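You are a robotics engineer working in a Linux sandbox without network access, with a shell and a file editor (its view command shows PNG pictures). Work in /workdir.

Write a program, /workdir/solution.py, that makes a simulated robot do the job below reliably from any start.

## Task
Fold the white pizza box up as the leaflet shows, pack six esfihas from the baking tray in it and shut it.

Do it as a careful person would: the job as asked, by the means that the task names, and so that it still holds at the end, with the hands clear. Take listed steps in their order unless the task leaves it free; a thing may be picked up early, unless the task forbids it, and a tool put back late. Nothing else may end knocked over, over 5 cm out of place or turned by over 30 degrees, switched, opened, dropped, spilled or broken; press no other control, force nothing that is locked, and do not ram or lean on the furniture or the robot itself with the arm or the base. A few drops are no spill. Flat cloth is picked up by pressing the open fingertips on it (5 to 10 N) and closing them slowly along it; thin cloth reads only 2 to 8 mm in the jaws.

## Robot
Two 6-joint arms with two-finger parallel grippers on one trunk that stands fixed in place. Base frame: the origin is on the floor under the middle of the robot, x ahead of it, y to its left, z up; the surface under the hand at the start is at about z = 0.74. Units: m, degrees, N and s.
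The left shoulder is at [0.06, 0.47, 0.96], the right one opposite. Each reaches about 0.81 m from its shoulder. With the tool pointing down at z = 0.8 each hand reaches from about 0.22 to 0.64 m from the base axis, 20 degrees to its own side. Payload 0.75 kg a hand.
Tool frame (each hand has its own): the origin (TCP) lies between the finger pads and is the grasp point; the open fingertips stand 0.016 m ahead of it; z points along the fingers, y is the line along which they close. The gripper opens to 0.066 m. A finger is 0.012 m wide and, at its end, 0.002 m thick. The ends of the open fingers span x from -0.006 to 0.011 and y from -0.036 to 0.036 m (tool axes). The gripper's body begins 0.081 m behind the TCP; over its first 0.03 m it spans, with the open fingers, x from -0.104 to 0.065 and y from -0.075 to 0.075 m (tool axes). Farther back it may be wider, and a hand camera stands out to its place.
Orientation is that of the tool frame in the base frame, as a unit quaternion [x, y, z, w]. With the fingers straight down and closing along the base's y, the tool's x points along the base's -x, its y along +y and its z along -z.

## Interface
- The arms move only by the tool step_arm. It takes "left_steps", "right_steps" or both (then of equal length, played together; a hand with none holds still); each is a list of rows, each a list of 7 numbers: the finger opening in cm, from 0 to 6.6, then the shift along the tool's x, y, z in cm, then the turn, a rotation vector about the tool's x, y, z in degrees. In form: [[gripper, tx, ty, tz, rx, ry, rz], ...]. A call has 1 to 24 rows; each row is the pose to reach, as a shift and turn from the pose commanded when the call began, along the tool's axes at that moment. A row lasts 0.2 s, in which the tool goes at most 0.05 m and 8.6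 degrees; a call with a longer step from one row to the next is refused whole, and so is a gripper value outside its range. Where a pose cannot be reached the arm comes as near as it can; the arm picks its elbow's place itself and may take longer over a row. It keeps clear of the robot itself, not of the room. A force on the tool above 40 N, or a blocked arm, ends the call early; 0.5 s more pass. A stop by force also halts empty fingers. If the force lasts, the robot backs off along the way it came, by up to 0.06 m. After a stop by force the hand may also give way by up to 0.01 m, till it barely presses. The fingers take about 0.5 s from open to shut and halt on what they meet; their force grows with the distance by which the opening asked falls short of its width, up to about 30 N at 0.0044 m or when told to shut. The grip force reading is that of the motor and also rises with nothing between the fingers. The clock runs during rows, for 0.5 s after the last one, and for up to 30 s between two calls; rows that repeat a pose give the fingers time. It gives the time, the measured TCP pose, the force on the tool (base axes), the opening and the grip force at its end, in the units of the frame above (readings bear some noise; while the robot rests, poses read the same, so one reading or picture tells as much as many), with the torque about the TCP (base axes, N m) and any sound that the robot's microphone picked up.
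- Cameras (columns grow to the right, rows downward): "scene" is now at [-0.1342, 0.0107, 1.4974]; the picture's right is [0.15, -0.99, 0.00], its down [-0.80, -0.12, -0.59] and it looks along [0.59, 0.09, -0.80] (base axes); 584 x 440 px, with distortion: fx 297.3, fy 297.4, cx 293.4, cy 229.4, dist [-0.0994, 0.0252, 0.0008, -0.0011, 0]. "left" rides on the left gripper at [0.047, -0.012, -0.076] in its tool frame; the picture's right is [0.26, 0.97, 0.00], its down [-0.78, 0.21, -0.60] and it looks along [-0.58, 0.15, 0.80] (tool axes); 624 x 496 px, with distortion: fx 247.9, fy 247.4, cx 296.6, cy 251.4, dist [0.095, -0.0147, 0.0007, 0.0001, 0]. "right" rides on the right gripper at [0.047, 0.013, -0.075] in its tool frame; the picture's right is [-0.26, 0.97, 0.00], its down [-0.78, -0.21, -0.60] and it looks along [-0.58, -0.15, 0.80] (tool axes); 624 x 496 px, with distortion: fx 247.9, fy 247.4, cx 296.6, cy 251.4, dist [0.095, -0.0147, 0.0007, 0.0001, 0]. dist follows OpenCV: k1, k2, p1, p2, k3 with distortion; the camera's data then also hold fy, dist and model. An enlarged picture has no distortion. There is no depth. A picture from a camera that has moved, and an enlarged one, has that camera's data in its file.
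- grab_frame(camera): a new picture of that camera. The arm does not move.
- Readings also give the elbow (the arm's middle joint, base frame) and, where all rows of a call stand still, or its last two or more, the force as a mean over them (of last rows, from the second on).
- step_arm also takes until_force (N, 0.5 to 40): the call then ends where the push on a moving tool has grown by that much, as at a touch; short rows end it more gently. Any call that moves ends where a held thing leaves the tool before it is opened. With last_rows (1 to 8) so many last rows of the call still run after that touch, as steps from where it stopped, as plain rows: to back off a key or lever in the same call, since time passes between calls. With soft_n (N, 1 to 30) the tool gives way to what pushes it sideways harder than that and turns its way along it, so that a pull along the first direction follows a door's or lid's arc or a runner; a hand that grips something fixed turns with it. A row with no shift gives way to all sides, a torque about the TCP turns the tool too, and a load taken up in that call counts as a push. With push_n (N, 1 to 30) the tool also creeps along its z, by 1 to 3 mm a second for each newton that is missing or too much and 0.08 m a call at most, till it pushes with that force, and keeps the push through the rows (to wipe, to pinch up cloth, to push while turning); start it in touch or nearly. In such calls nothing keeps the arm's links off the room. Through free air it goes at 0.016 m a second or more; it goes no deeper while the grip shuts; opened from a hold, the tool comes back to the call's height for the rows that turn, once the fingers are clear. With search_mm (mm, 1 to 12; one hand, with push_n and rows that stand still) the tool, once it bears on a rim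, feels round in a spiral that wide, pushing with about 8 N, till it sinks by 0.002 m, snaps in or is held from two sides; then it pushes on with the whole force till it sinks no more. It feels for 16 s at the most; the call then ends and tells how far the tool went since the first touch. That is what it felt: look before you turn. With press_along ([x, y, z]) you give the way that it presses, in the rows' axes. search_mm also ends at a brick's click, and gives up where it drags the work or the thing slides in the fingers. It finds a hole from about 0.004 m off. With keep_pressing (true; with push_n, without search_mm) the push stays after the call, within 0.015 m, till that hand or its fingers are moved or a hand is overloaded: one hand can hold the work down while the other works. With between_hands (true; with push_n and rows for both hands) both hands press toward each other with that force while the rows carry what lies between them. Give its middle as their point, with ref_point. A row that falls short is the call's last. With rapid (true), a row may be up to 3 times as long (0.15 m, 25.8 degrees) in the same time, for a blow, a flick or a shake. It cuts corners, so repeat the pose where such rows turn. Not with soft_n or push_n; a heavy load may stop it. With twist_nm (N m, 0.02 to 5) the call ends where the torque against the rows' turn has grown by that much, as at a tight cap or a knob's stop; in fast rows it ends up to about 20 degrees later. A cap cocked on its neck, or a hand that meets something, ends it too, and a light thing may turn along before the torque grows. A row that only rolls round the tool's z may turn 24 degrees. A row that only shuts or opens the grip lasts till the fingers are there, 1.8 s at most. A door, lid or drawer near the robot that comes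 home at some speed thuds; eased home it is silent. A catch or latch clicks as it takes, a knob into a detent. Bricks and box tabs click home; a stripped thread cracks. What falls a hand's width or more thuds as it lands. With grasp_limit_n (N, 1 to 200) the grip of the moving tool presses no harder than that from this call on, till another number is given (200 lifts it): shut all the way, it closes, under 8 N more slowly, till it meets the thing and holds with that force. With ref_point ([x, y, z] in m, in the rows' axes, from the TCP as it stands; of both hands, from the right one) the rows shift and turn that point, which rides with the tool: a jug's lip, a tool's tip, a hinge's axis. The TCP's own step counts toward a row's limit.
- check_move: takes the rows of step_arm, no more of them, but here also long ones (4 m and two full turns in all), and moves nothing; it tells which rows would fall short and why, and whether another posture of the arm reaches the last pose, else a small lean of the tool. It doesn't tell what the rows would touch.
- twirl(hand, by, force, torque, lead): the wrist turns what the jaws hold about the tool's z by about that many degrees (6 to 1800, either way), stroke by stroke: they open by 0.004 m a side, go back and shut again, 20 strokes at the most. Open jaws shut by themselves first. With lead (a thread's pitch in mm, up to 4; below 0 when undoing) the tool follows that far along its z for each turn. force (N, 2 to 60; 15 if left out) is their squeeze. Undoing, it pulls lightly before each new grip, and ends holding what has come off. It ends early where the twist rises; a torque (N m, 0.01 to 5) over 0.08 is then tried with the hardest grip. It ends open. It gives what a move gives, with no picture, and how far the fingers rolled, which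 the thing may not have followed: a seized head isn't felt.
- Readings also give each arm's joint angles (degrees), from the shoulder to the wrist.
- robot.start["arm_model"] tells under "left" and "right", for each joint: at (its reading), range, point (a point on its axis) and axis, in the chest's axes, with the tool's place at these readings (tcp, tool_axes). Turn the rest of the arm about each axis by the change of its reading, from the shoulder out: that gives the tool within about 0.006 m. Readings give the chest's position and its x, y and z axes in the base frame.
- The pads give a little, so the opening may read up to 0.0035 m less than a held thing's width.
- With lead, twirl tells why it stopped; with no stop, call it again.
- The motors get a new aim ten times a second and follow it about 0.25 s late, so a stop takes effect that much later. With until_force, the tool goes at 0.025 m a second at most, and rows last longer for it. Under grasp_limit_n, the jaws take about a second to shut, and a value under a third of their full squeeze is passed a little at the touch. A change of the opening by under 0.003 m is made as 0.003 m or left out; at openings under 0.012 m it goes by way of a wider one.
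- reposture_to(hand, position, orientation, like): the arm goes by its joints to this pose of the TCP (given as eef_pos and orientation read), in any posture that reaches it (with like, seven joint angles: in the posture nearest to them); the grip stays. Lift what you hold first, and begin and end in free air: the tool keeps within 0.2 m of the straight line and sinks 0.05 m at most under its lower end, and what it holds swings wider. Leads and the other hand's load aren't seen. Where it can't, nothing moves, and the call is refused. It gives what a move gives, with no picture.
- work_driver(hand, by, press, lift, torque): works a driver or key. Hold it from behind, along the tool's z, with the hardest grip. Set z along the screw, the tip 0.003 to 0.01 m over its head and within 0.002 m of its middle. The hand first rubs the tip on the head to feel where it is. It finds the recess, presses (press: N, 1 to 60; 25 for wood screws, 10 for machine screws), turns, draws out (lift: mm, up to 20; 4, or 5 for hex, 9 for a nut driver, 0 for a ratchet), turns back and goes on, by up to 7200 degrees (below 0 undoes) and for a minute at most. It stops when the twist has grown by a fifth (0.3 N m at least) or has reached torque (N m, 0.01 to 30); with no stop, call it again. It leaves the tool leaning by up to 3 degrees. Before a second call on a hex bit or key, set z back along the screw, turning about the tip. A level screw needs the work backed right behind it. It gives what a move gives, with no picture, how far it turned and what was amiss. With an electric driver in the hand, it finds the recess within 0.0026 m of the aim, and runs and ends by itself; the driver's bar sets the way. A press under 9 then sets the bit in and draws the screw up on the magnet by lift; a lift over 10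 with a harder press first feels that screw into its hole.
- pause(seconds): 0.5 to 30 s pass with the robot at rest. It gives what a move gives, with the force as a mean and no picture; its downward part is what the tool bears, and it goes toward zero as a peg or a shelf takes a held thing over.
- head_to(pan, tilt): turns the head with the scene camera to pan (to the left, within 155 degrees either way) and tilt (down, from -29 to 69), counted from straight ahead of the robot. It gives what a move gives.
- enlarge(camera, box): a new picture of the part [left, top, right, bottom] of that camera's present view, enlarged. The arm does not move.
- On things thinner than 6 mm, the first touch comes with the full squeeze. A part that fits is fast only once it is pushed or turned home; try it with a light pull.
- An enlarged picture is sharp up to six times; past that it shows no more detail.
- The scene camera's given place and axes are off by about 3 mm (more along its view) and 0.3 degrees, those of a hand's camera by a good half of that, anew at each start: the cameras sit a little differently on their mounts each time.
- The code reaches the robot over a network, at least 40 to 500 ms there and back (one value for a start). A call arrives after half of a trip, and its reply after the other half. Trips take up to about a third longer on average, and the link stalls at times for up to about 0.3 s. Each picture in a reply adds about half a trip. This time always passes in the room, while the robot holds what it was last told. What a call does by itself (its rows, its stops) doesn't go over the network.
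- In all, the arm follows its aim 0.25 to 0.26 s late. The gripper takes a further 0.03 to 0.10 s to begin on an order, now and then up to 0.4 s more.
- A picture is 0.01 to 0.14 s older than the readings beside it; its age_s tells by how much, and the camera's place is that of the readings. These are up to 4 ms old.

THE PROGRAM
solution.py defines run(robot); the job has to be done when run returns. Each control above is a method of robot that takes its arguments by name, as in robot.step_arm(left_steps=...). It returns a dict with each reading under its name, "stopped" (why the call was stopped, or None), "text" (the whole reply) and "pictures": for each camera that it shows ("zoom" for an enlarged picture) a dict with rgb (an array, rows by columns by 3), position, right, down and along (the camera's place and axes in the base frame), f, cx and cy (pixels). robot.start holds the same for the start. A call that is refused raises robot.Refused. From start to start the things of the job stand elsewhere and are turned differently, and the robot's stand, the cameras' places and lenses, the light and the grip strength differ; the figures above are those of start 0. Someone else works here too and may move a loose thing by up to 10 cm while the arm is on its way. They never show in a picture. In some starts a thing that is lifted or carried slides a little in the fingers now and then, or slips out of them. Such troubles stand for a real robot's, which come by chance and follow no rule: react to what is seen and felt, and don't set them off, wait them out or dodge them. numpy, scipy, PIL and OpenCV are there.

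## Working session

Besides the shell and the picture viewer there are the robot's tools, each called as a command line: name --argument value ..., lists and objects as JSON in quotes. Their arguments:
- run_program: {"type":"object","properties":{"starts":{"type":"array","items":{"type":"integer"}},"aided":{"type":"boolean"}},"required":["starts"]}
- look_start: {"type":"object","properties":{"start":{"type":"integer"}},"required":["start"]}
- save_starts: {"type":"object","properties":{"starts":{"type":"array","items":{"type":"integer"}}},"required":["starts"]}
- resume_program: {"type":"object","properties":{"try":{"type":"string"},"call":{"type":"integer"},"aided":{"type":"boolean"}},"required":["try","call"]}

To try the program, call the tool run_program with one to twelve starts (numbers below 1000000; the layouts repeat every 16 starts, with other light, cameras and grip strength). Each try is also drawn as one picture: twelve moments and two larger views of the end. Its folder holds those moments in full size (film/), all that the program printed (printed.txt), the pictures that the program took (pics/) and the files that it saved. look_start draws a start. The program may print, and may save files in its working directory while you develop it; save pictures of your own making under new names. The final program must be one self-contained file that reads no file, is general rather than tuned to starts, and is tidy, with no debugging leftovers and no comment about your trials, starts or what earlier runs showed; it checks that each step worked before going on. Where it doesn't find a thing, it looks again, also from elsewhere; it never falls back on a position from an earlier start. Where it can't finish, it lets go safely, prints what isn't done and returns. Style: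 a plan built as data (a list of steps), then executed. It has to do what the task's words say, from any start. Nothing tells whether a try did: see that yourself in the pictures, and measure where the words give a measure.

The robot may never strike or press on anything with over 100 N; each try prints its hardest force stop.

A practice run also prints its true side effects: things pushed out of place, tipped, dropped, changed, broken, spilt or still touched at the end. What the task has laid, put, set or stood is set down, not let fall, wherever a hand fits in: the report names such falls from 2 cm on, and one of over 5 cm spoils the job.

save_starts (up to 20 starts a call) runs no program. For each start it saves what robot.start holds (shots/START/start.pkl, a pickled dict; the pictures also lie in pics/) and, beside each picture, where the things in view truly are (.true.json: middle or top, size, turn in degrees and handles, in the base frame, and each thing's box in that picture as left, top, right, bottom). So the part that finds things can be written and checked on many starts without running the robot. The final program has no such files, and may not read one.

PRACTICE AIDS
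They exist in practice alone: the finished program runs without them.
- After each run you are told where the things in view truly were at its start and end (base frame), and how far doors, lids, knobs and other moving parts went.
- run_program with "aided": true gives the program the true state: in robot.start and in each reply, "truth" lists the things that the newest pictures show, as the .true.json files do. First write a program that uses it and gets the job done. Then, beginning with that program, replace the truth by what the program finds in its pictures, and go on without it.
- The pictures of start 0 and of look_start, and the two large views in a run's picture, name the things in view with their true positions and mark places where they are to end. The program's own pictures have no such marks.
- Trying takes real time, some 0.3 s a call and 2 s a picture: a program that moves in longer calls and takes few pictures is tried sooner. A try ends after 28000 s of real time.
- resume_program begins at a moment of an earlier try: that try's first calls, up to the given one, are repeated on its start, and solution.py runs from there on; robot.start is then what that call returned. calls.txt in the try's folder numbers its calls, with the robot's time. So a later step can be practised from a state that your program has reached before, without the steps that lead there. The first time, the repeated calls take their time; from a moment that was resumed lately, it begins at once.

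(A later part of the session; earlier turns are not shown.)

```bash
cd /workdir; cat src/g_fold.py
```

```text
# ---------------------------------------------------------------- folding

INSIDE, OUTSIDE = -1, 1  # the finger toward the box's middle, and the one beyond the crease
RAISED = 14  # the least angle at which a finger gets a hold on a flap
SPOTS = 0, 35, -35, 70, -70  # along a side
LENGTH = {'side': SIDE, 'front ear': 54.7, 'back ear': 49.8, 'wing': WING, 'flap': 34.5}


def length_of(name):
    return next(length for part, length in LENGTH.items() if name.endswith(part))


def ears_of(name):
    return [ear for ear in NAMES if PANELS[ear].parent == name]


def sprung_back(angle):
    """Where a crease comes to rest after being bent that far."""
    return 0.6 * (angle - 13.5)


class Crease:
    """The upright plane across a crease, at one spot along it.

    In it s runs outward from the crease and z up from the table. The hand leans
    inward by a positive angle; sign tells which of its fingers is the outside one.
    """

    def __init__(self, cell, name, along, sign):
        self.cell, self.name, self.sign = cell, name, sign
        self.out = np.array([*PANELS[name].out, 0.0])
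        self.spot = np.where(self.out, [*PANELS[name].hinge, 0], [along, along, 0])

    def at(self, s, z, lean, gap, finger=0, grip=None):
        """The pose with one fingertip, or the point between the two, at (s, z)."""
        out, (cos, sin) = self.cell.box.axes @ self.out, cs(lean)
        across = out * cos + UP * sin
        point = self.cell.box.to_world(self.spot) + out * s + UP * z - finger * across * gap / 2
        return Pose(point, frame(out * sin - UP * cos, across * self.sign), gap if grip is None else grip)

    def astride(self, angle, radius, grip=0):
        """The pose with the fingers along a flap that stands at this angle."""
        return self.at(*radius * cs(angle) + (0, CARD / 2), angle - 90, grip)

    def arc(self, start, end, radius):
        return [self.astride(angle, radius) for angle in steps(start, end, 7)]

    def tip(self, finger):
        """Where a fingertip is now."""
        arm, box = self.cell.left, self.cell.box
        point, axes, _ = arm.pose()
        point = box.to_box(point + finger * self.sign * axes[:, 1] * arm.width / 2) - self.spot
        return point @ self.out, point[2]

    def touch(self, pose, push):
        """Come down on the table or the card, and count heights from what is felt."""
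        self.spot[2] += self.cell.left.touch(pose, push)

    def edge(self, name=None):
        """Where the underside of a flap's free edge is."""
        name, box = name or self.name, self.cell.box
        panel, index = PANELS[name], NAMES.index(name)
        reach = INNER if name == 'inner wall' else length_of(name)
        point = np.where(self.out, [*panel.hinge, 0], [*self.spot[:2], 0]) + self.out * reach
        R, t = box.frames()[:2]
        point = box.to_box(R[index] @ point + t[index]) - self.spot
        return np.array([point @ self.out, point[2]])

    def fork(self, edge, lean, depth):
        """Poses that bring the outside finger under a raised edge and the other over it, and how deep."""
        cos, sin = cs(-lean)
        depth = min(depth, (edge[1] - 2) / cos)
        s, z = edge - depth * np.array([sin, cos])
        gap = np.clip((edge[1] - z + 11) / sin, 28, 62)
        way = (edge[0] + 16, edge[1] + 40), (edge[0] + 14, z + 6), (edge[0] + 4, z), (s, z)
        return [self.at(*point, lean, gap, OUTSIDE) for point in way], depth


def creases(cell, name, spots):
    return [Crease(cell, name, along, sign) for along in spots for sign in (1, -1)]


def ear_creases(cell, ear):
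    return creases(cell, ear, [PANELS[ear].hinge[0]])


def slide_in(arm, way):
    """Follow the poses of a fork, slowly where it is close."""
    arm.path(way[1:2])
    arm.settle()
    arm.path(way[2:], step=6)


def pry_poses(crease, edge, top):
    return ([crease.at(edge + 7, z, -7, OPEN, OUTSIDE) for z in (60, 0)]
            + [crease.at(edge - OPEN, 3, lean, 58, INSIDE) for lean in steps(0, top, 8)])


def pry(cell, options, outcome, edge, press, squeeze, leans, bump=0, short=9, movable=True):
    """Lift a lying flap: squeeze its edge toward a fingertip pressed on the card behind it, and lean inward."""
    arm = cell.left
    crease = cell.begin(options, lambda c: pry_poses(c, edge, leans[-1]), [outcome], movable)
    arm.path([crease.at(edge + 7, 20, -7, OPEN, OUTSIDE)])
    crease.touch(crease.at(edge + 7, 0, -7, OPEN, OUTSIDE), 1)
    arm.path([crease.at(edge - bump, 0, -7, OPEN, OUTSIDE)], 2, step=4)
    arm.path([crease.at(crease.tip(OUTSIDE)[0], 0, -1.5, OPEN, OUTSIDE)], press)
    anchor = crease.tip(INSIDE)[0]
    arm.fingers(OPEN - short - 3, grasp_limit_n=squeeze)
    for lean in leans:
        press = arm.press_on([crease.at(anchor, 3, lean, arm.width - 1, INSIDE, arm.width - short)], press, swing=4)
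        if arm.read('gripper_force') < 1:
            break
    anchor, gap = crease.tip(INSIDE)[0], arm.width
    arm.goal = crease.at(anchor, 3, lean, gap, INSIDE)
    arm.path([arm.goal, crease.at(anchor, 3, lean - 10, min(OPEN, gap + 15), INSIDE)], 5, grasp_limit_n=200)
    arm.path([crease.at(anchor - 2, 12, lean - 15, OPEN, INSIDE), crease.at(anchor - 2, 60, lean / 3, OPEN, INSIDE)])


def lift_ear(cell, ear, **options):
    edge = length_of(ear) * cs(cell.box[ear])[0]
    pry(cell, ear_creases(cell, ear), {ear: 22}, edge, 16, 4, (18, 34), bump=3, **options)


def lever_side(cell, side):
    """Start a side's crease: raise one of its ears, then pry by that ear's edge."""
    ears = {-138: side.replace('side', 'front ear'), 135: side.replace('side', 'back ear')}
    first = bool(max(cell.box['near side'], cell.box['far side']) < 60)

    def room_at(spot, places):
        # Until one side stands the box is hard to move, so the place must also suit the next moves.
        pairs = zip(creases(cell, side, [spot]), creases(cell, side, [spot / 2]))
        return cell.room_for([pry_poses(crease, 40, 36) + first * ([later.astride(70, 70, 40)] + later.arc(65, 140, 7))
                              for crease, later in pairs], places)

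    def effort(spot):
        here, ear = room_at(spot, cell.here())[0], ears[spot]
        lifting = cell.room_for([pry_poses(c, length_of(ear), 34) for c in ear_creases(cell, ear)], cell.here())[0]
        moving = 0 if here > 1 else 2 - min(1, room_at(spot, cell.free_places()).max())
        return moving + (cell.box[ear] <= RAISED) * (1 + 1.5 * (lifting < 1))

    spot = min(ears, key=effort)
    if cell.box[ears[spot]] <= RAISED:
        return lift_ear(cell, ears[spot])
    cell.require(lambda places: room_at(spot, places))
    pry(cell, creases(cell, side, [spot]), {side: 20}, 40, 20, 12, (12, 24, 36), bump=1, movable=False)


def pry_side(cell, side):
    edge = cs(cell.box[side]) @ (SIDE, CARD / 2)
    pry(cell, creases(cell, side, SPOTS), {side: 40}, edge, 20, 10, (12, 24, 36, 46), short=7)


def release(arm, crease, start, angle, radius):
    """Bring a pinched flap back to where it will stay, open and draw out."""
    arm.path(crease.arc(start, angle, radius), 3, swing=8)
    arm.path([crease.astride(angle, radius, 16)])
    arm.path([crease.astride(angle, 65, 16)])


def bite_side(cell, side):
    """Take a half raised side between the fingers and turn it well past upright."""
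    arm, (cos, sin) = cell.left, cs(cell.box[side])
    inner = np.array([8 * cos - 1.5 * sin, 1.5 + 8 * sin + 1.5 * cos])
    edge = np.array([SIDE * cos + 1.5 * sin, 1.5 + SIDE * sin - 1.5 * cos])
    across, back = cs(-20), cs(70)
    gap, depth = (edge - inner) @ across, (edge - inner) @ back
    middle = inner + across * gap / 2

    def entry(crease):
        return [crease.at(*middle + back * rise, -20, gap + slack)
                for rise, slack in ((depth + 30, 18), (depth + 8, 18), (0, 12), (0, 0))]

    outcome = {side: 70, **{ear: cell.box[ear] / 3 for ear in ears_of(side)}}
    crease = cell.begin(creases(cell, side, SPOTS), lambda c: entry(c) + c.arc(70, 140, 7), [outcome])
    slide_in(arm, entry(crease))
    arm.path([crease.astride(70, SIDE - depth)], 5, step=3)
    arm.path(crease.arc(70, 130, 7), 8, swing=8)
    arm.path([crease.astride(138, 7)], 6, swing=2)
    release(arm, crease, 138, 78, 7)


def draw_over(cell, name, spots, anchor, top):
    """Bend a standing flap almost flat: one fingertip stands on the card inside, the other draws the flap over."""
    arm, start, length = cell.left, cell.box[name], length_of(name)
    foot, reach, leans, gaps = np.array([-anchor, 3.0]), length - 12, [], []
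    for angle in np.r_[start, steps(start, top, 6)]:
        along = cs(angle)
        root = 1.5 * along[::-1] * [1, -1] + (0, 1.5) - foot
        if angle <= 135:
            lean = min(45, 0.95 * (angle - start))
            gap = (root + length * along) @ cs(lean)
            reach = min(length - 10, (gap * cs(lean) - root) @ along)
        else:
            lean, gap = min(45, bearing(root + reach * along)), np.linalg.norm(root + reach * along)
            reach -= 0.8
        leans.append(lean)
        gaps.append(min(OPEN, gap))

    def stroke(crease):
        return [crease.at(*foot, lean, gap, INSIDE, gap - 4) for lean, gap in zip(leans, gaps)]

    outcome = {name: sprung_back(top - 6), **{ear: -3 for ear in ears_of(name)}}
    crease = cell.begin(creases(cell, name, spots), lambda c: [c.at(-anchor, 75, 0, OPEN, INSIDE)] + stroke(c),
                        [outcome])
    arm.path([crease.at(-anchor, 15, 0, OPEN, INSIDE)])
    crease.touch(crease.at(*foot, 0, OPEN, INSIDE), 2)
    arm.path([crease.at(*foot, 0, OPEN, INSIDE)], 18)
    push = arm.press_on(stroke(crease), 18, swing=8)
    s, gaps = crease.tip(INSIDE)[0], np.linspace(arm.width + 4, OPEN, 8)
    arm.path([crease.at(s, 3, lean, gap, INSIDE) for lean, gap in zip((30, 35, 35, 30, 22, 14, 6, 0), gaps)],
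             0.6 * push, swing=8)
    arm.path([crease.at(s + 4, 15, 0, OPEN, INSIDE), crease.at(s + 4, 60, 0, OPEN, INSIDE)])


def roll_ear(cell, ear, top, radius, height, rest):
    """Pinch an ear of a standing side from above and roll it inward."""
    arm, panel, start = cell.left, PANELS[ear], cell.box[ear]
    across = np.array([np.sign(panel.hinge[0]), 0, 0])

    def at(crease, angle, height, grip):
        box, (cos, sin) = cell.box, cs(min(87, max(80, cell.box[panel.parent]) + angle / 4))
        upright, inward = across * cos + UP * sin, UP * cos - across * sin
        cos, sin = cs(angle)
        point = across * SIDE_U + crease.out * EAR_V + upright * height + (crease.out * cos + inward * sin) * radius
        return Pose(box.to_world(point + UP * CARD / 2),
                    box.axes @ frame(-upright, (inward * cos - crease.out * sin) * crease.sign), grip)

    def arc(crease, first, last):
        return [at(crease, angle, height, 0) for angle in steps(first, last, 10)]

    crease = cell.begin(creases(cell, ear, [across[0] * 80]), lambda c: [at(c, start, 70, 32)] + arc(c, start, top),
                        [{ear: sprung_back(top - 6)}])
    arm.path([at(crease, start, height, 32)])
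    arm.fingers(0)
    arm.path(arc(crease, start, top), 10, swing=8)
    arm.path(arc(crease, top, rest), 5, swing=8)
    arm.path([at(crease, rest, height, 16)])
    arm.path([at(crease, rest, 68, 16)])


def rock(cell, wall, top):
    """Start a lying wall's crease: pinch a folded ear and rock the box up on that wall."""
    arm = cell.left

    def at(crease, angle, grip=0, height=11):
        cos, sin = cs(angle)
        return crease.at(height * sin - 3.5 * cos, 1.5 + height * cos + 3.5 * sin, -angle, grip)

    def arc(crease, start, end):
        return [at(crease, angle) for angle in steps(start, end, 8)]

    crease = cell.begin(creases(cell, wall, (-76, 76)), lambda c: [c.at(0, 72, 0, 30)] + arc(c, 0, top),
                        [{wall: sprung_back(top - 10)}], rises=True)
    arm.path([crease.at(0, 17, 0, 30)])
    arm.path([at(crease, 0, 0, 15)])
    arm.path([at(crease, 0)], 8)
    arm.path(arc(crease, 0, top), 8)
    arm.path(arc(crease, top, 0), 3)
    arm.path([at(crease, 0, 20, 14)])
    arm.path([crease.at(0, 75, 0, 20)])


def bend_tab(cell, name, spots, top, rest):
    """Fork a flap of the hovering lid, pinch it and turn it up."""
    arm = cell.left

    def poses(crease):
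        way, depth = crease.fork(crease.edge(), -36, 26)
        return way + crease.arc(54, top, length_of(name) - depth)

    crease = cell.begin(creases(cell, name, spots), poses, [{name: sprung_back(top - 5)}])
    way, depth = crease.fork(crease.edge(), -36, 26)
    radius = length_of(name) - depth
    slide_in(arm, way)
    arm.path([crease.astride(54, radius)], 2, step=4)
    arm.path(crease.arc(54, top, radius), 5, swing=8)
    release(arm, crease, top, rest, radius)


# ---------------------------------------------------------------- the double front wall

STRIP = 'front wall', 'wall top', 'inner wall'


def strip_at(*angles):
    return dict(zip(STRIP, angles))


# A wall top that lies on the ears holds the sides upright.
UPRIGHT = {name: 89 for name in NAMES if name.endswith(('side', 'front ear'))}
CAUGHT, LOCKED = {**UPRIGHT, **strip_at(90, 75, 104)}, {**UPRIGHT, **strip_at(89, 89, 90)}
SPRUNG = [strip_at(50, 56, 54), strip_at(48, 50, 15), strip_at(48, 7, 47)]


def slopes(box):
    """The angles of the strip's three panels to the table."""
    return np.cumsum([box[name] for name in STRIP])


def on_strip(crease, angles, radius, grip=0):
    """The pose with the fingers along the inner wall, that far from its crease, for these slopes of the strip."""
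    point = cs(np.array(angles, float)) @ (FRONT, TOP, radius) + (0, CARD / 2)
    return crease.at(*point, angles[2] - 90, grip)


def raise_strip(cell):
    """Fork the strip's raised edge and swing the whole strip up by it."""
    arm = cell.left

    def swing(crease):
        return [on_strip(crease, (t - 28, t - 14, t), 16) for t in np.linspace(50, 105, 9)]

    crease = cell.begin(creases(cell, 'front wall', [0]), lambda c: c.fork(c.edge('inner wall'), -48, 23)[0] + swing(c),
                        [strip_at(20, 10, 10)])
    slide_in(arm, crease.fork(crease.edge('inner wall'), -48, 23)[0])
    arm.path([on_strip(crease, (20, 31, 42), 16)], step=4)
    arm.path(swing(crease), swing=8)
    arm.path([on_strip(crease, (0.8 * t - 4, 0.9 * t - 2, t), 16) for t in np.linspace(95, 42, 8)], swing=8)
    arm.path([on_strip(crease, (30, 36, 42), 16, 22)])
    arm.path([on_strip(crease, (30, 36, 42), 60, 22)])


def raise_wall(cell):
    """Slide the fingers down the strip to the front wall and turn that past upright."""
    arm, back = cell.left, cs(42)
    deep = FRONT * cs(cell.box['front wall']) + (0, CARD / 2) - back * (FRONT - 28) + 3 * cs(-48)

    def entry(crease):
        return [crease.at(*deep + back * rise, -48, gap) for rise, gap in ((95, 30), (70, 30), (30, 22), (0, 18))]

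    crease = cell.begin(creases(cell, 'front wall', [0]), lambda c: entry(c) + c.arc(42, 103, 28), [{'front wall': 49}])
    slide_in(arm, entry(crease))
    arm.path([crease.astride(42, 28)], 3, step=4)
    arm.path(crease.arc(42, 103, 28), 5, swing=8)
    arm.path(crease.arc(103, 62, 28), 2, swing=8)
    arm.path([crease.astride(62, 28, 16)])
    arm.path([crease.astride(60, 72, 18), crease.astride(60, 105, 18)])


def fold_strip(cell):
    """Fold the strip over the ears and clamp it till the tabs catch; a strip that is curled needs no rolling."""
    start = slopes(cell.box)
    if start[2] < 145:
        return roll_strip(cell, start)

    def entry(crease):
        point, axes, gap = curling(crease, start)[0]
        return [Pose(point - back * axes[:, 2] + up * UP, axes, gap + 14) for back, up in ((45, 20), (25, 2), (0, 0))]

    crease = cell.begin(creases(cell, 'front wall', [0]),
                        lambda c: entry(c) + curling(c, start) + [c.at(-24, 4, 8, 30, INSIDE)], [CAUGHT] + SPRUNG)
    slide_in(cell.left, entry(crease))
    clamp_strip(cell, crease, start)


def rolling(crease, start, radius, end):
    """Poses that roll the pinched strip to this slope; a wall top not yet creased bends once the wall is upright."""
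    wall, poses = min(92, 144 - start[2] + start[0]), []
    for share in np.linspace(0, 1, 16):
        raised, slope = min(1, share / (0.9 if radius > 0 else 0.6)), start[2] + share * (end - start[2])
        top = slope - (start[2] - start[1] + 8 * raised) * (radius > 0)
        poses.append(on_strip(crease, (start[0] + raised * (wall - start[0]), top, slope), radius))
    return poses


def pinch_and_roll(cell, start, radius, end, outcomes, later=lambda crease: []):
    arm = cell.left
    crease = cell.begin(creases(cell, 'front wall', [0]),
                        lambda c: [on_strip(c, start, 65, 24)] + rolling(c, start, radius, end) + later(c), outcomes)
    roll = rolling(crease, start, radius, end)
    arm.path([roll[0]._replace(grip=18), roll[0]])
    expect(arm.width > 0.8, 'the strip is not in the fingers')
    arm.path(roll[1:10], 3, swing=8)
    arm.path(roll[10:], 7, swing=8)
    return crease


def crease_top(cell):
    """Start the wall top's crease: the pinching fingers reach past the inner wall's crease and keep that straight."""
    rest, radius = np.array([50, 80, 80]), -TOP / 2
    crease = pinch_and_roll(cell, slopes(cell.box), radius, 156, [strip_at(50, 28, 0)])
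    cell.left.path([on_strip(crease, angles, radius) for angles in np.linspace((90, 146, 146), rest, 8)], 2, swing=8)
    cell.left.path([on_strip(crease, rest, radius, 18)])
    cell.left.path([on_strip(crease, rest, 65, 18)])


def roll_strip(cell, start):
    """Roll the inner wall over by a pinch, and get one finger to each side of the double wall."""
    arm = cell.left
    crease = pinch_and_roll(cell, start, 18, 160, [CAUGHT] + SPRUNG,
                            lambda c: [c.at(-29, 46, -25, 44, INSIDE), c.at(-24, 4, 8, 30, INSIDE)])
    # The upper finger holds the inner wall down while the other comes out from under it and takes its place.
    s, z = crease.tip(OUTSIDE)
    way = (s, z - 1, 70, 8), (0.7 * s - 7, z - 3, 62, 18), (0.3 * s - 17, 47, 48, 28), (-24, 45, 30, 32)
    arm.path([crease.at(*pose, OUTSIDE) for pose in way], 10, step=4, swing=7)
    arm.path([crease.at(-24, 45, -24, 32, OUTSIDE)], 10, swing=7)
    expect(crease.tip(OUTSIDE)[1] < 54, 'the inner wall does not go down')
    arm.path([crease.at(-24, 45, -24, 2, OUTSIDE)], 10)
    arm.path([crease.at(-26, 46, 25, 2, INSIDE)], 8, swing=7)
    arm.path([crease.at(-26, 46, 25, gap, INSIDE) for gap in range(8, 51, 6)], 8)
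    arm.path([crease.at(-26, 46, -22, 50, INSIDE)], 8, swing=7)
    clamp_strip(cell, crease, np.array([86, 174, 188]))


def curling(crease, start):
    """Poses that curl the strip on from these slopes: one fingertip on the inner wall, the other behind the wall."""
    poses = []
    for share in np.linspace(0, 1, 7):
        wall, top, inner = start + np.minimum(1, share / np.array([0.7, 0.7, 1])) * ((90, 182, 220) - start)
        pressing = cs(np.array([wall, top, inner, inner - 90])) @ (FRONT, TOP, 21, 1.5) + (0, CARD / 2)
        span = cs(np.array([wall, wall - 90])) @ (32, 2.5 + 4 * (share == 0)) + (0, CARD / 2) - pressing
        lean = max(-58, bearing(span))
        poses.append(crease.at(*pressing, lean, span @ cs(lean), INSIDE))
    return poses


def clamp_strip(cell, crease, start):
    """Push the inner wall down with a fingertip, squeeze it to the front wall and lower its tabs into their slots."""
    arm, lean = cell.left, 12
    arm.path(curling(crease, start), 7, step=4)
    arm.path([crease.at(-25, 18, lean / 2, 28, INSIDE), crease.at(-23, 9, lean, 27, INSIDE, 24.5)], 7, step=4)
    if crease.tip(INSIDE)[1] > 13:
        arm.path([arm.goal], 14)
    # The leaning fingers lift the inner wall as they close, so that its tabs ride over the base.
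    z = max(6, crease.tip(INSIDE)[1])
    arm.goal = crease.at(-23, z + 1, lean, 27, INSIDE)
    arm.path([crease.at(-16, z + 2, lean, 19.5, INSIDE, 15), crease.at(-8.5, z + 2, lean, 12, INSIDE, 0)], step=2)
    arm.fingers(0)
    for lift in (4, 7, 10):
        if arm.width > 15:
            arm.path([crease.at(-8.5, z + lift, lean + lift, 12, INSIDE, 0)], step=1.5, swing=2)
    if arm.width < 15:
        for squeeze in (12, 8, 5, 3):
            arm.path([crease.at(-8.5, z - 4, lean, 12, INSIDE, 0)], 3 + 0.4 * arm.read('gripper_force'),
                     grasp_limit_n=squeeze)
    arm.fingers(30)
    arm.path([crease.at(-5, z + 4, 0, OPEN)], grasp_limit_n=200)
    arm.path([arm.goal.above(85)])


def press_strip(cell):
    """Press the wall top with both fingertips until the tabs click home."""
    arm = cell.left

    def at(crease, z):
        return Pose(cell.box.to_world((0, -101, z)), frame(-UP, cell.box.axes[:, 0] * crease.sign), 40)

    crease = cell.begin(creases(cell, 'front wall', [0]), lambda c: [at(c, 95), at(c, 44)], [CAUGHT] + SPRUNG)
    arm.path([at(crease, 57)])
    arm.settle()
    for push, z in ((3, 47), (7, 46), (13, 45)):
        arm.path([at(crease, z)], push)
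    arm.path([at(crease, 99)])
    if cell.clicks >= 2:
        cell.box, cell.outcomes, cell.locked = cell.box.bent(LOCKED), [], True
```

```bash
cd /workdir; cat src/i_pack.py src/p_plan.py
```

```text
# ---------------------------------------------------------------- packing and shutting

SLOTS = np.array([(32, 63), (-44, 63), (44, 3), (-32, 3), (32, -57), (-44, -57)], float)  # from the lid's end
STEEPEST = 28  # the tilt beyond which the hand's camera would meet a wall
LID_OUTCOMES = [{'back wall': 87, 'lid': 93, 'flap': 86}, {'back wall': 49, 'lid': 42}, {'back wall': 49, 'lid': 20},
                {'back wall': 28, 'lid': 0}]
CARRYING = {'right': PLANAR, 'left': BENT}

Carry = namedtuple('Carry', 'arm source target tilt')


def outside_by(box, points):
    """How far points lie outside the box's walls."""
    return (abs(box.to_box(points)[..., :2]) - (SIDE_U, EAR_V)).max(-1)


def round_esfiha(arm, point, tilt, height, grip=None):
    """The pose with the pads over an esfiha at this point, and the fingertips that high above the table."""
    box, point = arm.cell.box, np.r_[point[:2], TABLE + height + 4 * cs(tilt)[1]]
    azimuth = arm.azimuth(point)
    if arm.side == 'left':
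        # In the box there is room for the fingers only beside the rows.
        azimuth += (box.place[2] - 85 - azimuth) * np.interp(outside_by(box, point), (0, 60), (1, 0))
    axes = about(2, azimuth) @ about(1, 180 - tilt)
    return Pose(point + 8 * axes[:, 2] * [1, 1, 0], axes, grip)


def carrying(arm, source, target, tilt):
    """Poses between two points, low over the tray and the base and higher over the walls."""
    points = np.linspace(source, target, int(np.linalg.norm(target - source) / 20) + 2)
    heights = np.interp(abs(outside_by(arm.cell.box, points)), (50, 80), (60, 36))
    return [round_esfiha(arm, point, tilt, height) for point, height in zip(points, heights)]


def plan_carry(arm, source, target):
    """The carry between these points with the least tilt of the hand, if the arm reaches both."""
    by_the_ears = any(outside_by(arm.cell.box, p) < 0 and arm.cell.box.to_box(p)[1] > 40 for p in (source, target))
    steepest = 20 if by_the_ears and arm.side == 'left' else STEEPEST
    for tilt in range(4, steepest + 1, 4):
        poses = ([round_esfiha(arm, source, tilt, height) for height in (75, 0)] + carrying(arm, source, target, tilt)
                 + [round_esfiha(arm, target, tilt, 0)])
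        if arm.margin(*stack(poses), CARRYING[arm.side]) > (0 if tilt == steepest else 4):
            return Carry(arm, source, target, tilt)


def astride_front(cell, tilt, shift=(0, 0, 0)):
    """The right hand astride the front wall, leaning outward by this tilt.

    The lower fingertip abuts the wall's face, and the upper finger reaches a little way over its inner corner.
    """
    box, corner, depth = cell.box, np.array([0, -97.7, 45.8]), 6
    along = about(2, cell.right.azimuth(box.to_world(corner)) - box.place[2]) @ about(1, 180 - tilt)[:, 2]
    _, sin, cos = unit(along * [0, 1, -1])
    across, gap = np.array([0, cos, sin]), (TOP + CARD + depth * sin) / cos
    point = corner + depth * np.array([0, sin, -cos]) - across * gap / 2 + shift
    return Pose(box.to_world(point), box.axes @ frame(along, across), gap)


def behind_lid(box, back, lid, distance=None, off=3):
    """The pose with both fingertips on the lid's outside, or that far off it, for these angles of its creases.

    Toward the end they slide away from the hinge and so drag the back wall upright: else the wings land on the ears.
    """
    along, (cos, sin) = cs(back + lid), cs(np.interp(back + lid, (90, 180), (50, 41)))
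    distance = distance or np.interp(back + lid, (90, 122, 158, 166), (185, 55, 92, 101))
    v, z = (WALL_V, CARD / 2) + BACK * cs(back) + distance * along + off * along[::-1] * [1, -1]
    return Pose(box.to_world((0, v, max(z, 8))), box.axes @ frame((0, -sin, -cos), np.array([1.0, 0, 0])), 50)


def lid_sweep(box):
    """Poses that lift a lying lid by its end, and then those that bring it down till its flap is over the front wall.

    One that stands ajar needs no lifting; it is pushed close to its crease, so that the back wall rises first.
    """
    back, lid = min(87, box['back wall'] - 3), min(52, box['lid'])
    if back + lid > 75:
        return ([behind_lid(box, back, lid, 10, 50).above(100)],
                [behind_lid(box, back, lid, 10, off) for off in (50, 14)]
                + [behind_lid(box, angle, lid, 10) for angle in steps(back, 90, 11)]
                + [behind_lid(box, 90, *stage) for stage in ((56, 10), (65, 30), (68, 55), (68, 92))])
    return ([behind_lid(box, back, lid, distance, 14).above(z) for distance, z in ((235, 100), (235, 0), (192, 0))]
            + [behind_lid(box, a, lid, off=np.interp(a, (10, 36), (12, 3))) for a in steps(back, 90, 11)]
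            + [behind_lid(box, 90, angle) for angle in steps(lid, 45, 9)],
            [behind_lid(box, 90, angle) for angle in (53, 61, 68)])


def shutting(box):
    return sum(lid_sweep(box), []) + [behind_lid(box, 90, 90)]


def station_room(cell, places, slots):
    """The room at these places for shutting the box, and for the right hand to reach these slots."""
    poses = ([astride_front(cell, 38).above(60), astride_front(cell, 56), astride_front(cell, 38)]
             + [round_esfiha(cell.right, cell.box.to_world((*slot, 0)), STEEPEST, 0) for slot in slots])
    skew = abs(bearing(places[:, :2] - SHOULDER['right'][:2]) - 90 - places[:, 2])
    return np.min([cell.margins(cell.right, poses, PLANAR, places), cell.room.for_box(cell.box, places, rises=True),
                   cell.room_for([shutting(cell.box)], places), (30 - skew) / 2], 0)


def require_station(cell):
    """Have the box where it can be shut, and where the right hand reaches as many slots as the tray allows."""
    places = cell.free_places()
    first = next((k for k in (0, 2, 4, 5) if station_room(cell, places, SLOTS[k:]).max() > 3), len(SLOTS))
    cell.require(lambda places: station_room(cell, places, SLOTS[first:]))


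def measure_right(cell):
    require_station(cell)
    cell.left.park()
    cell.measure(cell.right, 6)
    cell.right.measured = True


def slot_of(esfiha):
    """The number of the slot in which an esfiha lies, clear of the others; -1 if there is none."""
    distances = np.linalg.norm(SLOTS - esfiha, axis=1)
    return distances.argmin() if distances.min() < 16 and np.sort(distances)[1] > 50 else -1


def holds(count):
    """A test for that many esfihas in their slots; all six may also lie elsewhere, apart and off the walls."""
    def test(cell):
        spread = (len(cell.packed) == BATCH and abs(np.array(cell.packed) - (0, 4)).max() < 70
                  and not cKDTree(cell.packed).query_pairs(46))
        return spread or sum(slot_of(esfiha) >= 0 for esfiha in cell.packed) >= count
    return test


def carries(cell):
    """The carries that would help, best first.

    The slots are filled from the lid's end. For one beyond its reach, the right hand passes an
    esfiha to the left by way of a nearer slot or of a free spot on the tray.
    """
    def world(point):
        return cell.box.to_world((*point, 14))

    def can(arm, point):
        return plan_carry(arm, point, point)

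    for number, slot in enumerate(SLOTS):
        blocking = [e for e in cell.packed if np.linalg.norm(e - slot) <= 50]
        astray = [e for e in blocking or cell.packed if slot_of(e) < 0]
        if len(blocking) > len(astray) or len(blocking) > 1:
            continue
        passed = [e for e in cell.packed if slot_of(e) > number and not can(cell.right, world(slot))]
        sources = list(map(world, astray + passed)) + sorted(cell.outside, key=lambda e: -e[1])
        for arm, source in product((cell.right, cell.left), sources[:1] if blocking else sources):
            yield plan_carry(arm, source, world(slot))
    for spot, source in product(cell.vacated, cell.outside):
        if can(cell.left, spot) and min(np.linalg.norm(e - spot) for e in cell.outside) > 65:
            yield plan_carry(cell.right, source, spot)


def come_down(arm, pose, depth):
    """Lower the fingers, or what they hold, lightly on the surface under this pose."""
    arm.path([pose.above(25)])
    arm.settle()
    arm.path([pose.above(10)], step=5)
    expect(arm.pose().point[2] < pose.point[2] + 15, 'something is in the way')
    arm.path([pose.above(-depth)], step=4)


def pick_up(arm, source, tilt):
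    """Close the fingers gently round an esfiha; returns where it lies and how high the fingertips are."""
    arm.go(round_esfiha(arm, source, tilt, 75, OPEN), CARRYING[arm.side])
    arm.path([round_esfiha(arm, source, tilt, 36)])
    seen = [e for e in find_esfihas(arm.view(), source, 70) if np.linalg.norm(e - source) < 25]
    expect(seen, 'the esfiha has moved')
    pose = round_esfiha(arm, seen[0], tilt, 4)
    come_down(arm, pose, 3)
    arm.path([pose.above(arm.pose().point[2] - pose.point[2])])
    arm.fingers(0, grasp_limit_n=3.5)
    expect(42 < arm.width < 58, 'the esfiha is not in the fingers')
    return seen[0], 4 + arm.pose().point[2] - pose.point[2]


def set_down(arm, point, tilt, height):
    come_down(arm, round_esfiha(arm, point, tilt, height), 3)
    arm.fingers(arm.width + 9)
    arm.path([arm.goal.above(70)])


def pack_esfiha(cell):
    """Carry one esfiha and set it down; if something is amiss on the way, put it back."""
    carry = next(filter(None, carries(cell)), None)
    if not carry:
        require_station(cell)
    expect(carry, 'no esfiha is seen within reach')
    arm, source, target, tilt = carry
    source, height = pick_up(arm, source, tilt)
    slot, boxed = cell.box.to_box(target), outside_by(cell.box, target) < 0
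    try:
        arm.path(carrying(arm, source, target, tilt), step=25)
        expect(arm.width > 35, 'the esfiha has slipped out')
        expect(not boxed or cell.confirm(arm), 'the box has moved')
        set_down(arm, cell.box.to_world(slot) if boxed else target, tilt, height)
    except Retry:
        if arm.width > 35:
            arm.path([pose.above(20) for pose in carrying(arm, arm.pose().point, source, tilt)], step=25)
            set_down(arm, source, tilt, height)
        raise
    if cell.room.at(cell.room.tray, source) < -20:
        cell.vacated.append(source)


def lift_lid(cell, poses):
    """Lift the lid while the back of the lower right finger lies on the front wall and keeps the box from tipping."""
    right = cell.right
    right.path([astride_front(cell, 56, (0, 22, 42))])
    right.path([astride_front(cell, 56, (0, 22, 23))], 2 * cell.box.axes[:, 1] - 10 * UP, step=5)
    cell.left.path(poses, step=15)
    right.path([astride_front(cell, 56, (0, 20, 38))])


def hold_front(cell):
    """Set the right hand astride the front wall; pushing the box a little puts the wall right at the lower finger."""
    right, inward = cell.right, cell.box.axes[:, 1]
    right.path([astride_front(cell, 56, (0, -18, z)) for z in (38, 11)])
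    right.settle()
    right.path([astride_front(cell, 56, (0, 7, 11))], step=3)
    miss = right.pose().point - astride_front(cell, 56).point
    cell.box.place[:2] += inward[:2] * (miss @ inward)
    right.path([astride_front(cell, 56, (0, 2, -2))], 3, step=3)
    miss = cell.box.to_box(right.pose().point) - cell.box.to_box(astride_front(cell, 56).point)
    right.bear(4)
    return miss


def lower_lid(cell, back, angles, push):
    """Bring the lid down through these angles, as far as it goes without force."""
    for angle in angles:
        cell.left.path([behind_lid(cell.box, back, angle)], push, step=6)
        if np.linalg.norm(cell.left.read('force')) > 25:
            break


def guide_flap(cell, miss, poses):
    """Swing the lid over, bend its flap in with the back of the upper right finger, and let it slide down that."""
    left, right, inward = cell.left, cell.right, cell.box.axes[:, 1]

    def pivot(*tilts):
        poses = [astride_front(cell, tilt, miss) for tilt in tilts]
        right.path([pose._replace(grip=pose.grip - 3) for pose in poses], 3, swing=3, grasp_limit_n=5)

    left.path(poses, step=15)
    lower_lid(cell, 90, (71, 73), 0)
    pivot(48, 40)
    lower_lid(cell, 90, (71.5,), 0)
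    pivot(32, 24)
    lower_lid(cell, 90, (74, 77), -2 * (inward + UP))
    pivot(30, 35)
    lower_lid(cell, 90, (80, 83, 85), -2 * (inward + UP))
    expect(left.pose().point[2] < TABLE + 65, 'the flap does not go in')


def shut_lid(cell):
    """The left hand swings the lid shut; the right holds the box and guides the flap."""
    left, right = cell.left, cell.right
    cell.require(lambda places: station_room(cell, places, []))
    left.go(shutting(cell.box)[0], cell.choose([cell.box], shutting)[1])
    right.go(astride_front(cell, 38).above(60)._replace(grip=OPEN), PLANAR)
    expect(cell.confirm(right, 15), 'the box has moved')
    box, inward, cell.outcomes = cell.box, cell.box.axes[:, 1], LID_OUTCOMES
    lifting = lid_sweep(box)[0][1:]
    if lifting:
        lift_lid(cell, lifting)
    miss = hold_front(cell)
    try:
        guide_flap(cell, miss, lid_sweep(box)[1])
        last = [([behind_lid(box, 90, 90)], 7), ([behind_lid(box, 90, 90).above(100)], 0)]
    except Retry as reason:
        print('trying again:', reason)
        left.move(left.goal.point + 15 * UP + 10 * inward)
        last = [([behind_lid(box, *angles, 92, 8) for angles in ((83, 60), (65, 52), (40, 40))], 0)]
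    right.path([Pose(right.pose().point + 14 * UP - 14 * inward, right.goal.axes, right.width + 8)], step=4)
    right.move(right.goal.point + 25 * UP - 110 * inward, step=30)
    for poses, push in last:
        left.path(poses, push)


def press_lid(cell):
    """Press home a lid whose flap is only just in."""
    def poses(box):
        return [behind_lid(box, 86, 78).above(40), behind_lid(box, 86, 94)]

    cell.left.go(poses(cell.box)[0], cell.choose([cell.box], poses)[1])
    expect(cell.confirm(cell.left, 15), 'the box has moved')
    cell.outcomes = LID_OUTCOMES
    lower_lid(cell, 86, (84, 88, 91, 94), 7)
    cell.left.path([cell.left.goal.above(100)])


# ---------------------------------------------------------------- the plan

Step = namedtuple('Step', 'done move arguments', defaults=[()])
Stage = namedtuple('Stage', 'title steps look', defaults=[Cell.look])
ALLOWANCE = 18  # for one step; its own move costs 3, and moving the box for it 1


def bent(goal):
    """A test for one of these creases having reached its angle."""
    return lambda cell: any(cell.box[name] >= angle for name, angle in goal.items())


def side_steps(which):
    side = which + ' side'
    return [Step(bent({side: 14}), lever_side, [side]),
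            Step(bent({side: 32}), pry_side, [side]),
            Step(bent({side: 60}), bite_side, [side]),
            Step(bent({side: 78}), draw_over, [side, (0, 45, -45), 45, 162])]


def ear_steps(which):
    front, back = which + ' front ear', which + ' back ear'
    return [Step(bent({front: 70}), roll_ear, [front, 148, 36, 18, 85]),
            Step(bent({back: 81}), roll_ear, [back, 162, 40, 22, 95])]


def wing_steps(which):
    wing = which + ' wing'
    return [Step(bent({wing: 45}), bend_tab, [wing, (260, 225, 295), 126, 75]),
            Step(bent({wing: 86}), draw_over, [wing, (260, 225, 295), 38, 173])]


PLAN = [
    Stage('find the box', [Step(lambda cell: cell.left.measured, Cell.start)]),
    Stage('fold the sides up', side_steps('far') + side_steps('near')),
    Stage('fold the four ears in', ear_steps('near') + ear_steps('far')),
    Stage('fold the front wall up and roll it over the ears', [
        Step(bent({'front wall': 9, STRIP: 34}), rock, ['front wall', 44]),
        Step(bent({STRIP: 34}), raise_strip),
        Step(bent({'front wall': 42, STRIP: 85}), raise_wall),
        Step(bent({STRIP: 66}), crease_top),
        Step(bent({'front wall': 82}), fold_strip),
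        Step(lambda cell: cell.locked, press_strip)]),
    Stage('raise the back wall and the lid', [Step(bent({'back wall': 7}), rock, ['back wall', 46])]),
    Stage('fold the wings and the flap in', wing_steps('far') + wing_steps('near')
          + [Step(bent({'flap': 50}), bend_tab, ['flap', [0], 116, 75])]),
    Stage('pack six esfihas', [Step(lambda cell: cell.right.measured, measure_right)]
          + [Step(holds(count), pack_esfiha) for count in range(1, BATCH + 1)], Cell.take_stock),
    Stage('shut the lid', [Step(bent({LONG: 162}), shut_lid), Step(bent({LONG: 175}), press_lid)], Cell.check_lid),
]


def attempt(cell, step):
    """Make a step's move, or move the box for it; returns what that cost of the step's allowance."""
    try:
        step.move(cell, *step.arguments)
        return 3
    except Misplaced as need:
        move_box(cell, *need.args)
        return 1


def let_go(cell):
    for arm in (cell.right, cell.left):
        with suppress(Retry):
            arm.let_go()


def work(cell, stage):
    """Go on with the first step of a stage that is not done, and look after each move; True once all are done."""
    spent, index, moved = [0] * len(stage.steps), 0, False
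    while spent[index] < ALLOWANCE + 6:
        try:
            if moved and cell.left.measured:
                stage.look(cell)
            pending = [k for k, step in enumerate(stage.steps) if not step.done(cell)]
            if not pending or spent[pending[0]] >= ALLOWANCE:
                return not pending
            index, moved = pending[0], True
            spent[index] += attempt(cell, stage.steps[index])
        except Exception as reason:
            print('trying again:', reason)
            spent[index] += 2
            let_go(cell)
    return False


def run(robot):
    cell, remaining = Cell(robot), list(PLAN)
    while remaining and work(cell, remaining[0]):
        del remaining[0]
    let_go(cell)
    for arm in (cell.right, cell.left):
        with suppress(Retry):
            arm.park()
    print('not done: ' + '; '.join(stage.title for stage in remaining) if remaining else 'the box is packed and shut')
```

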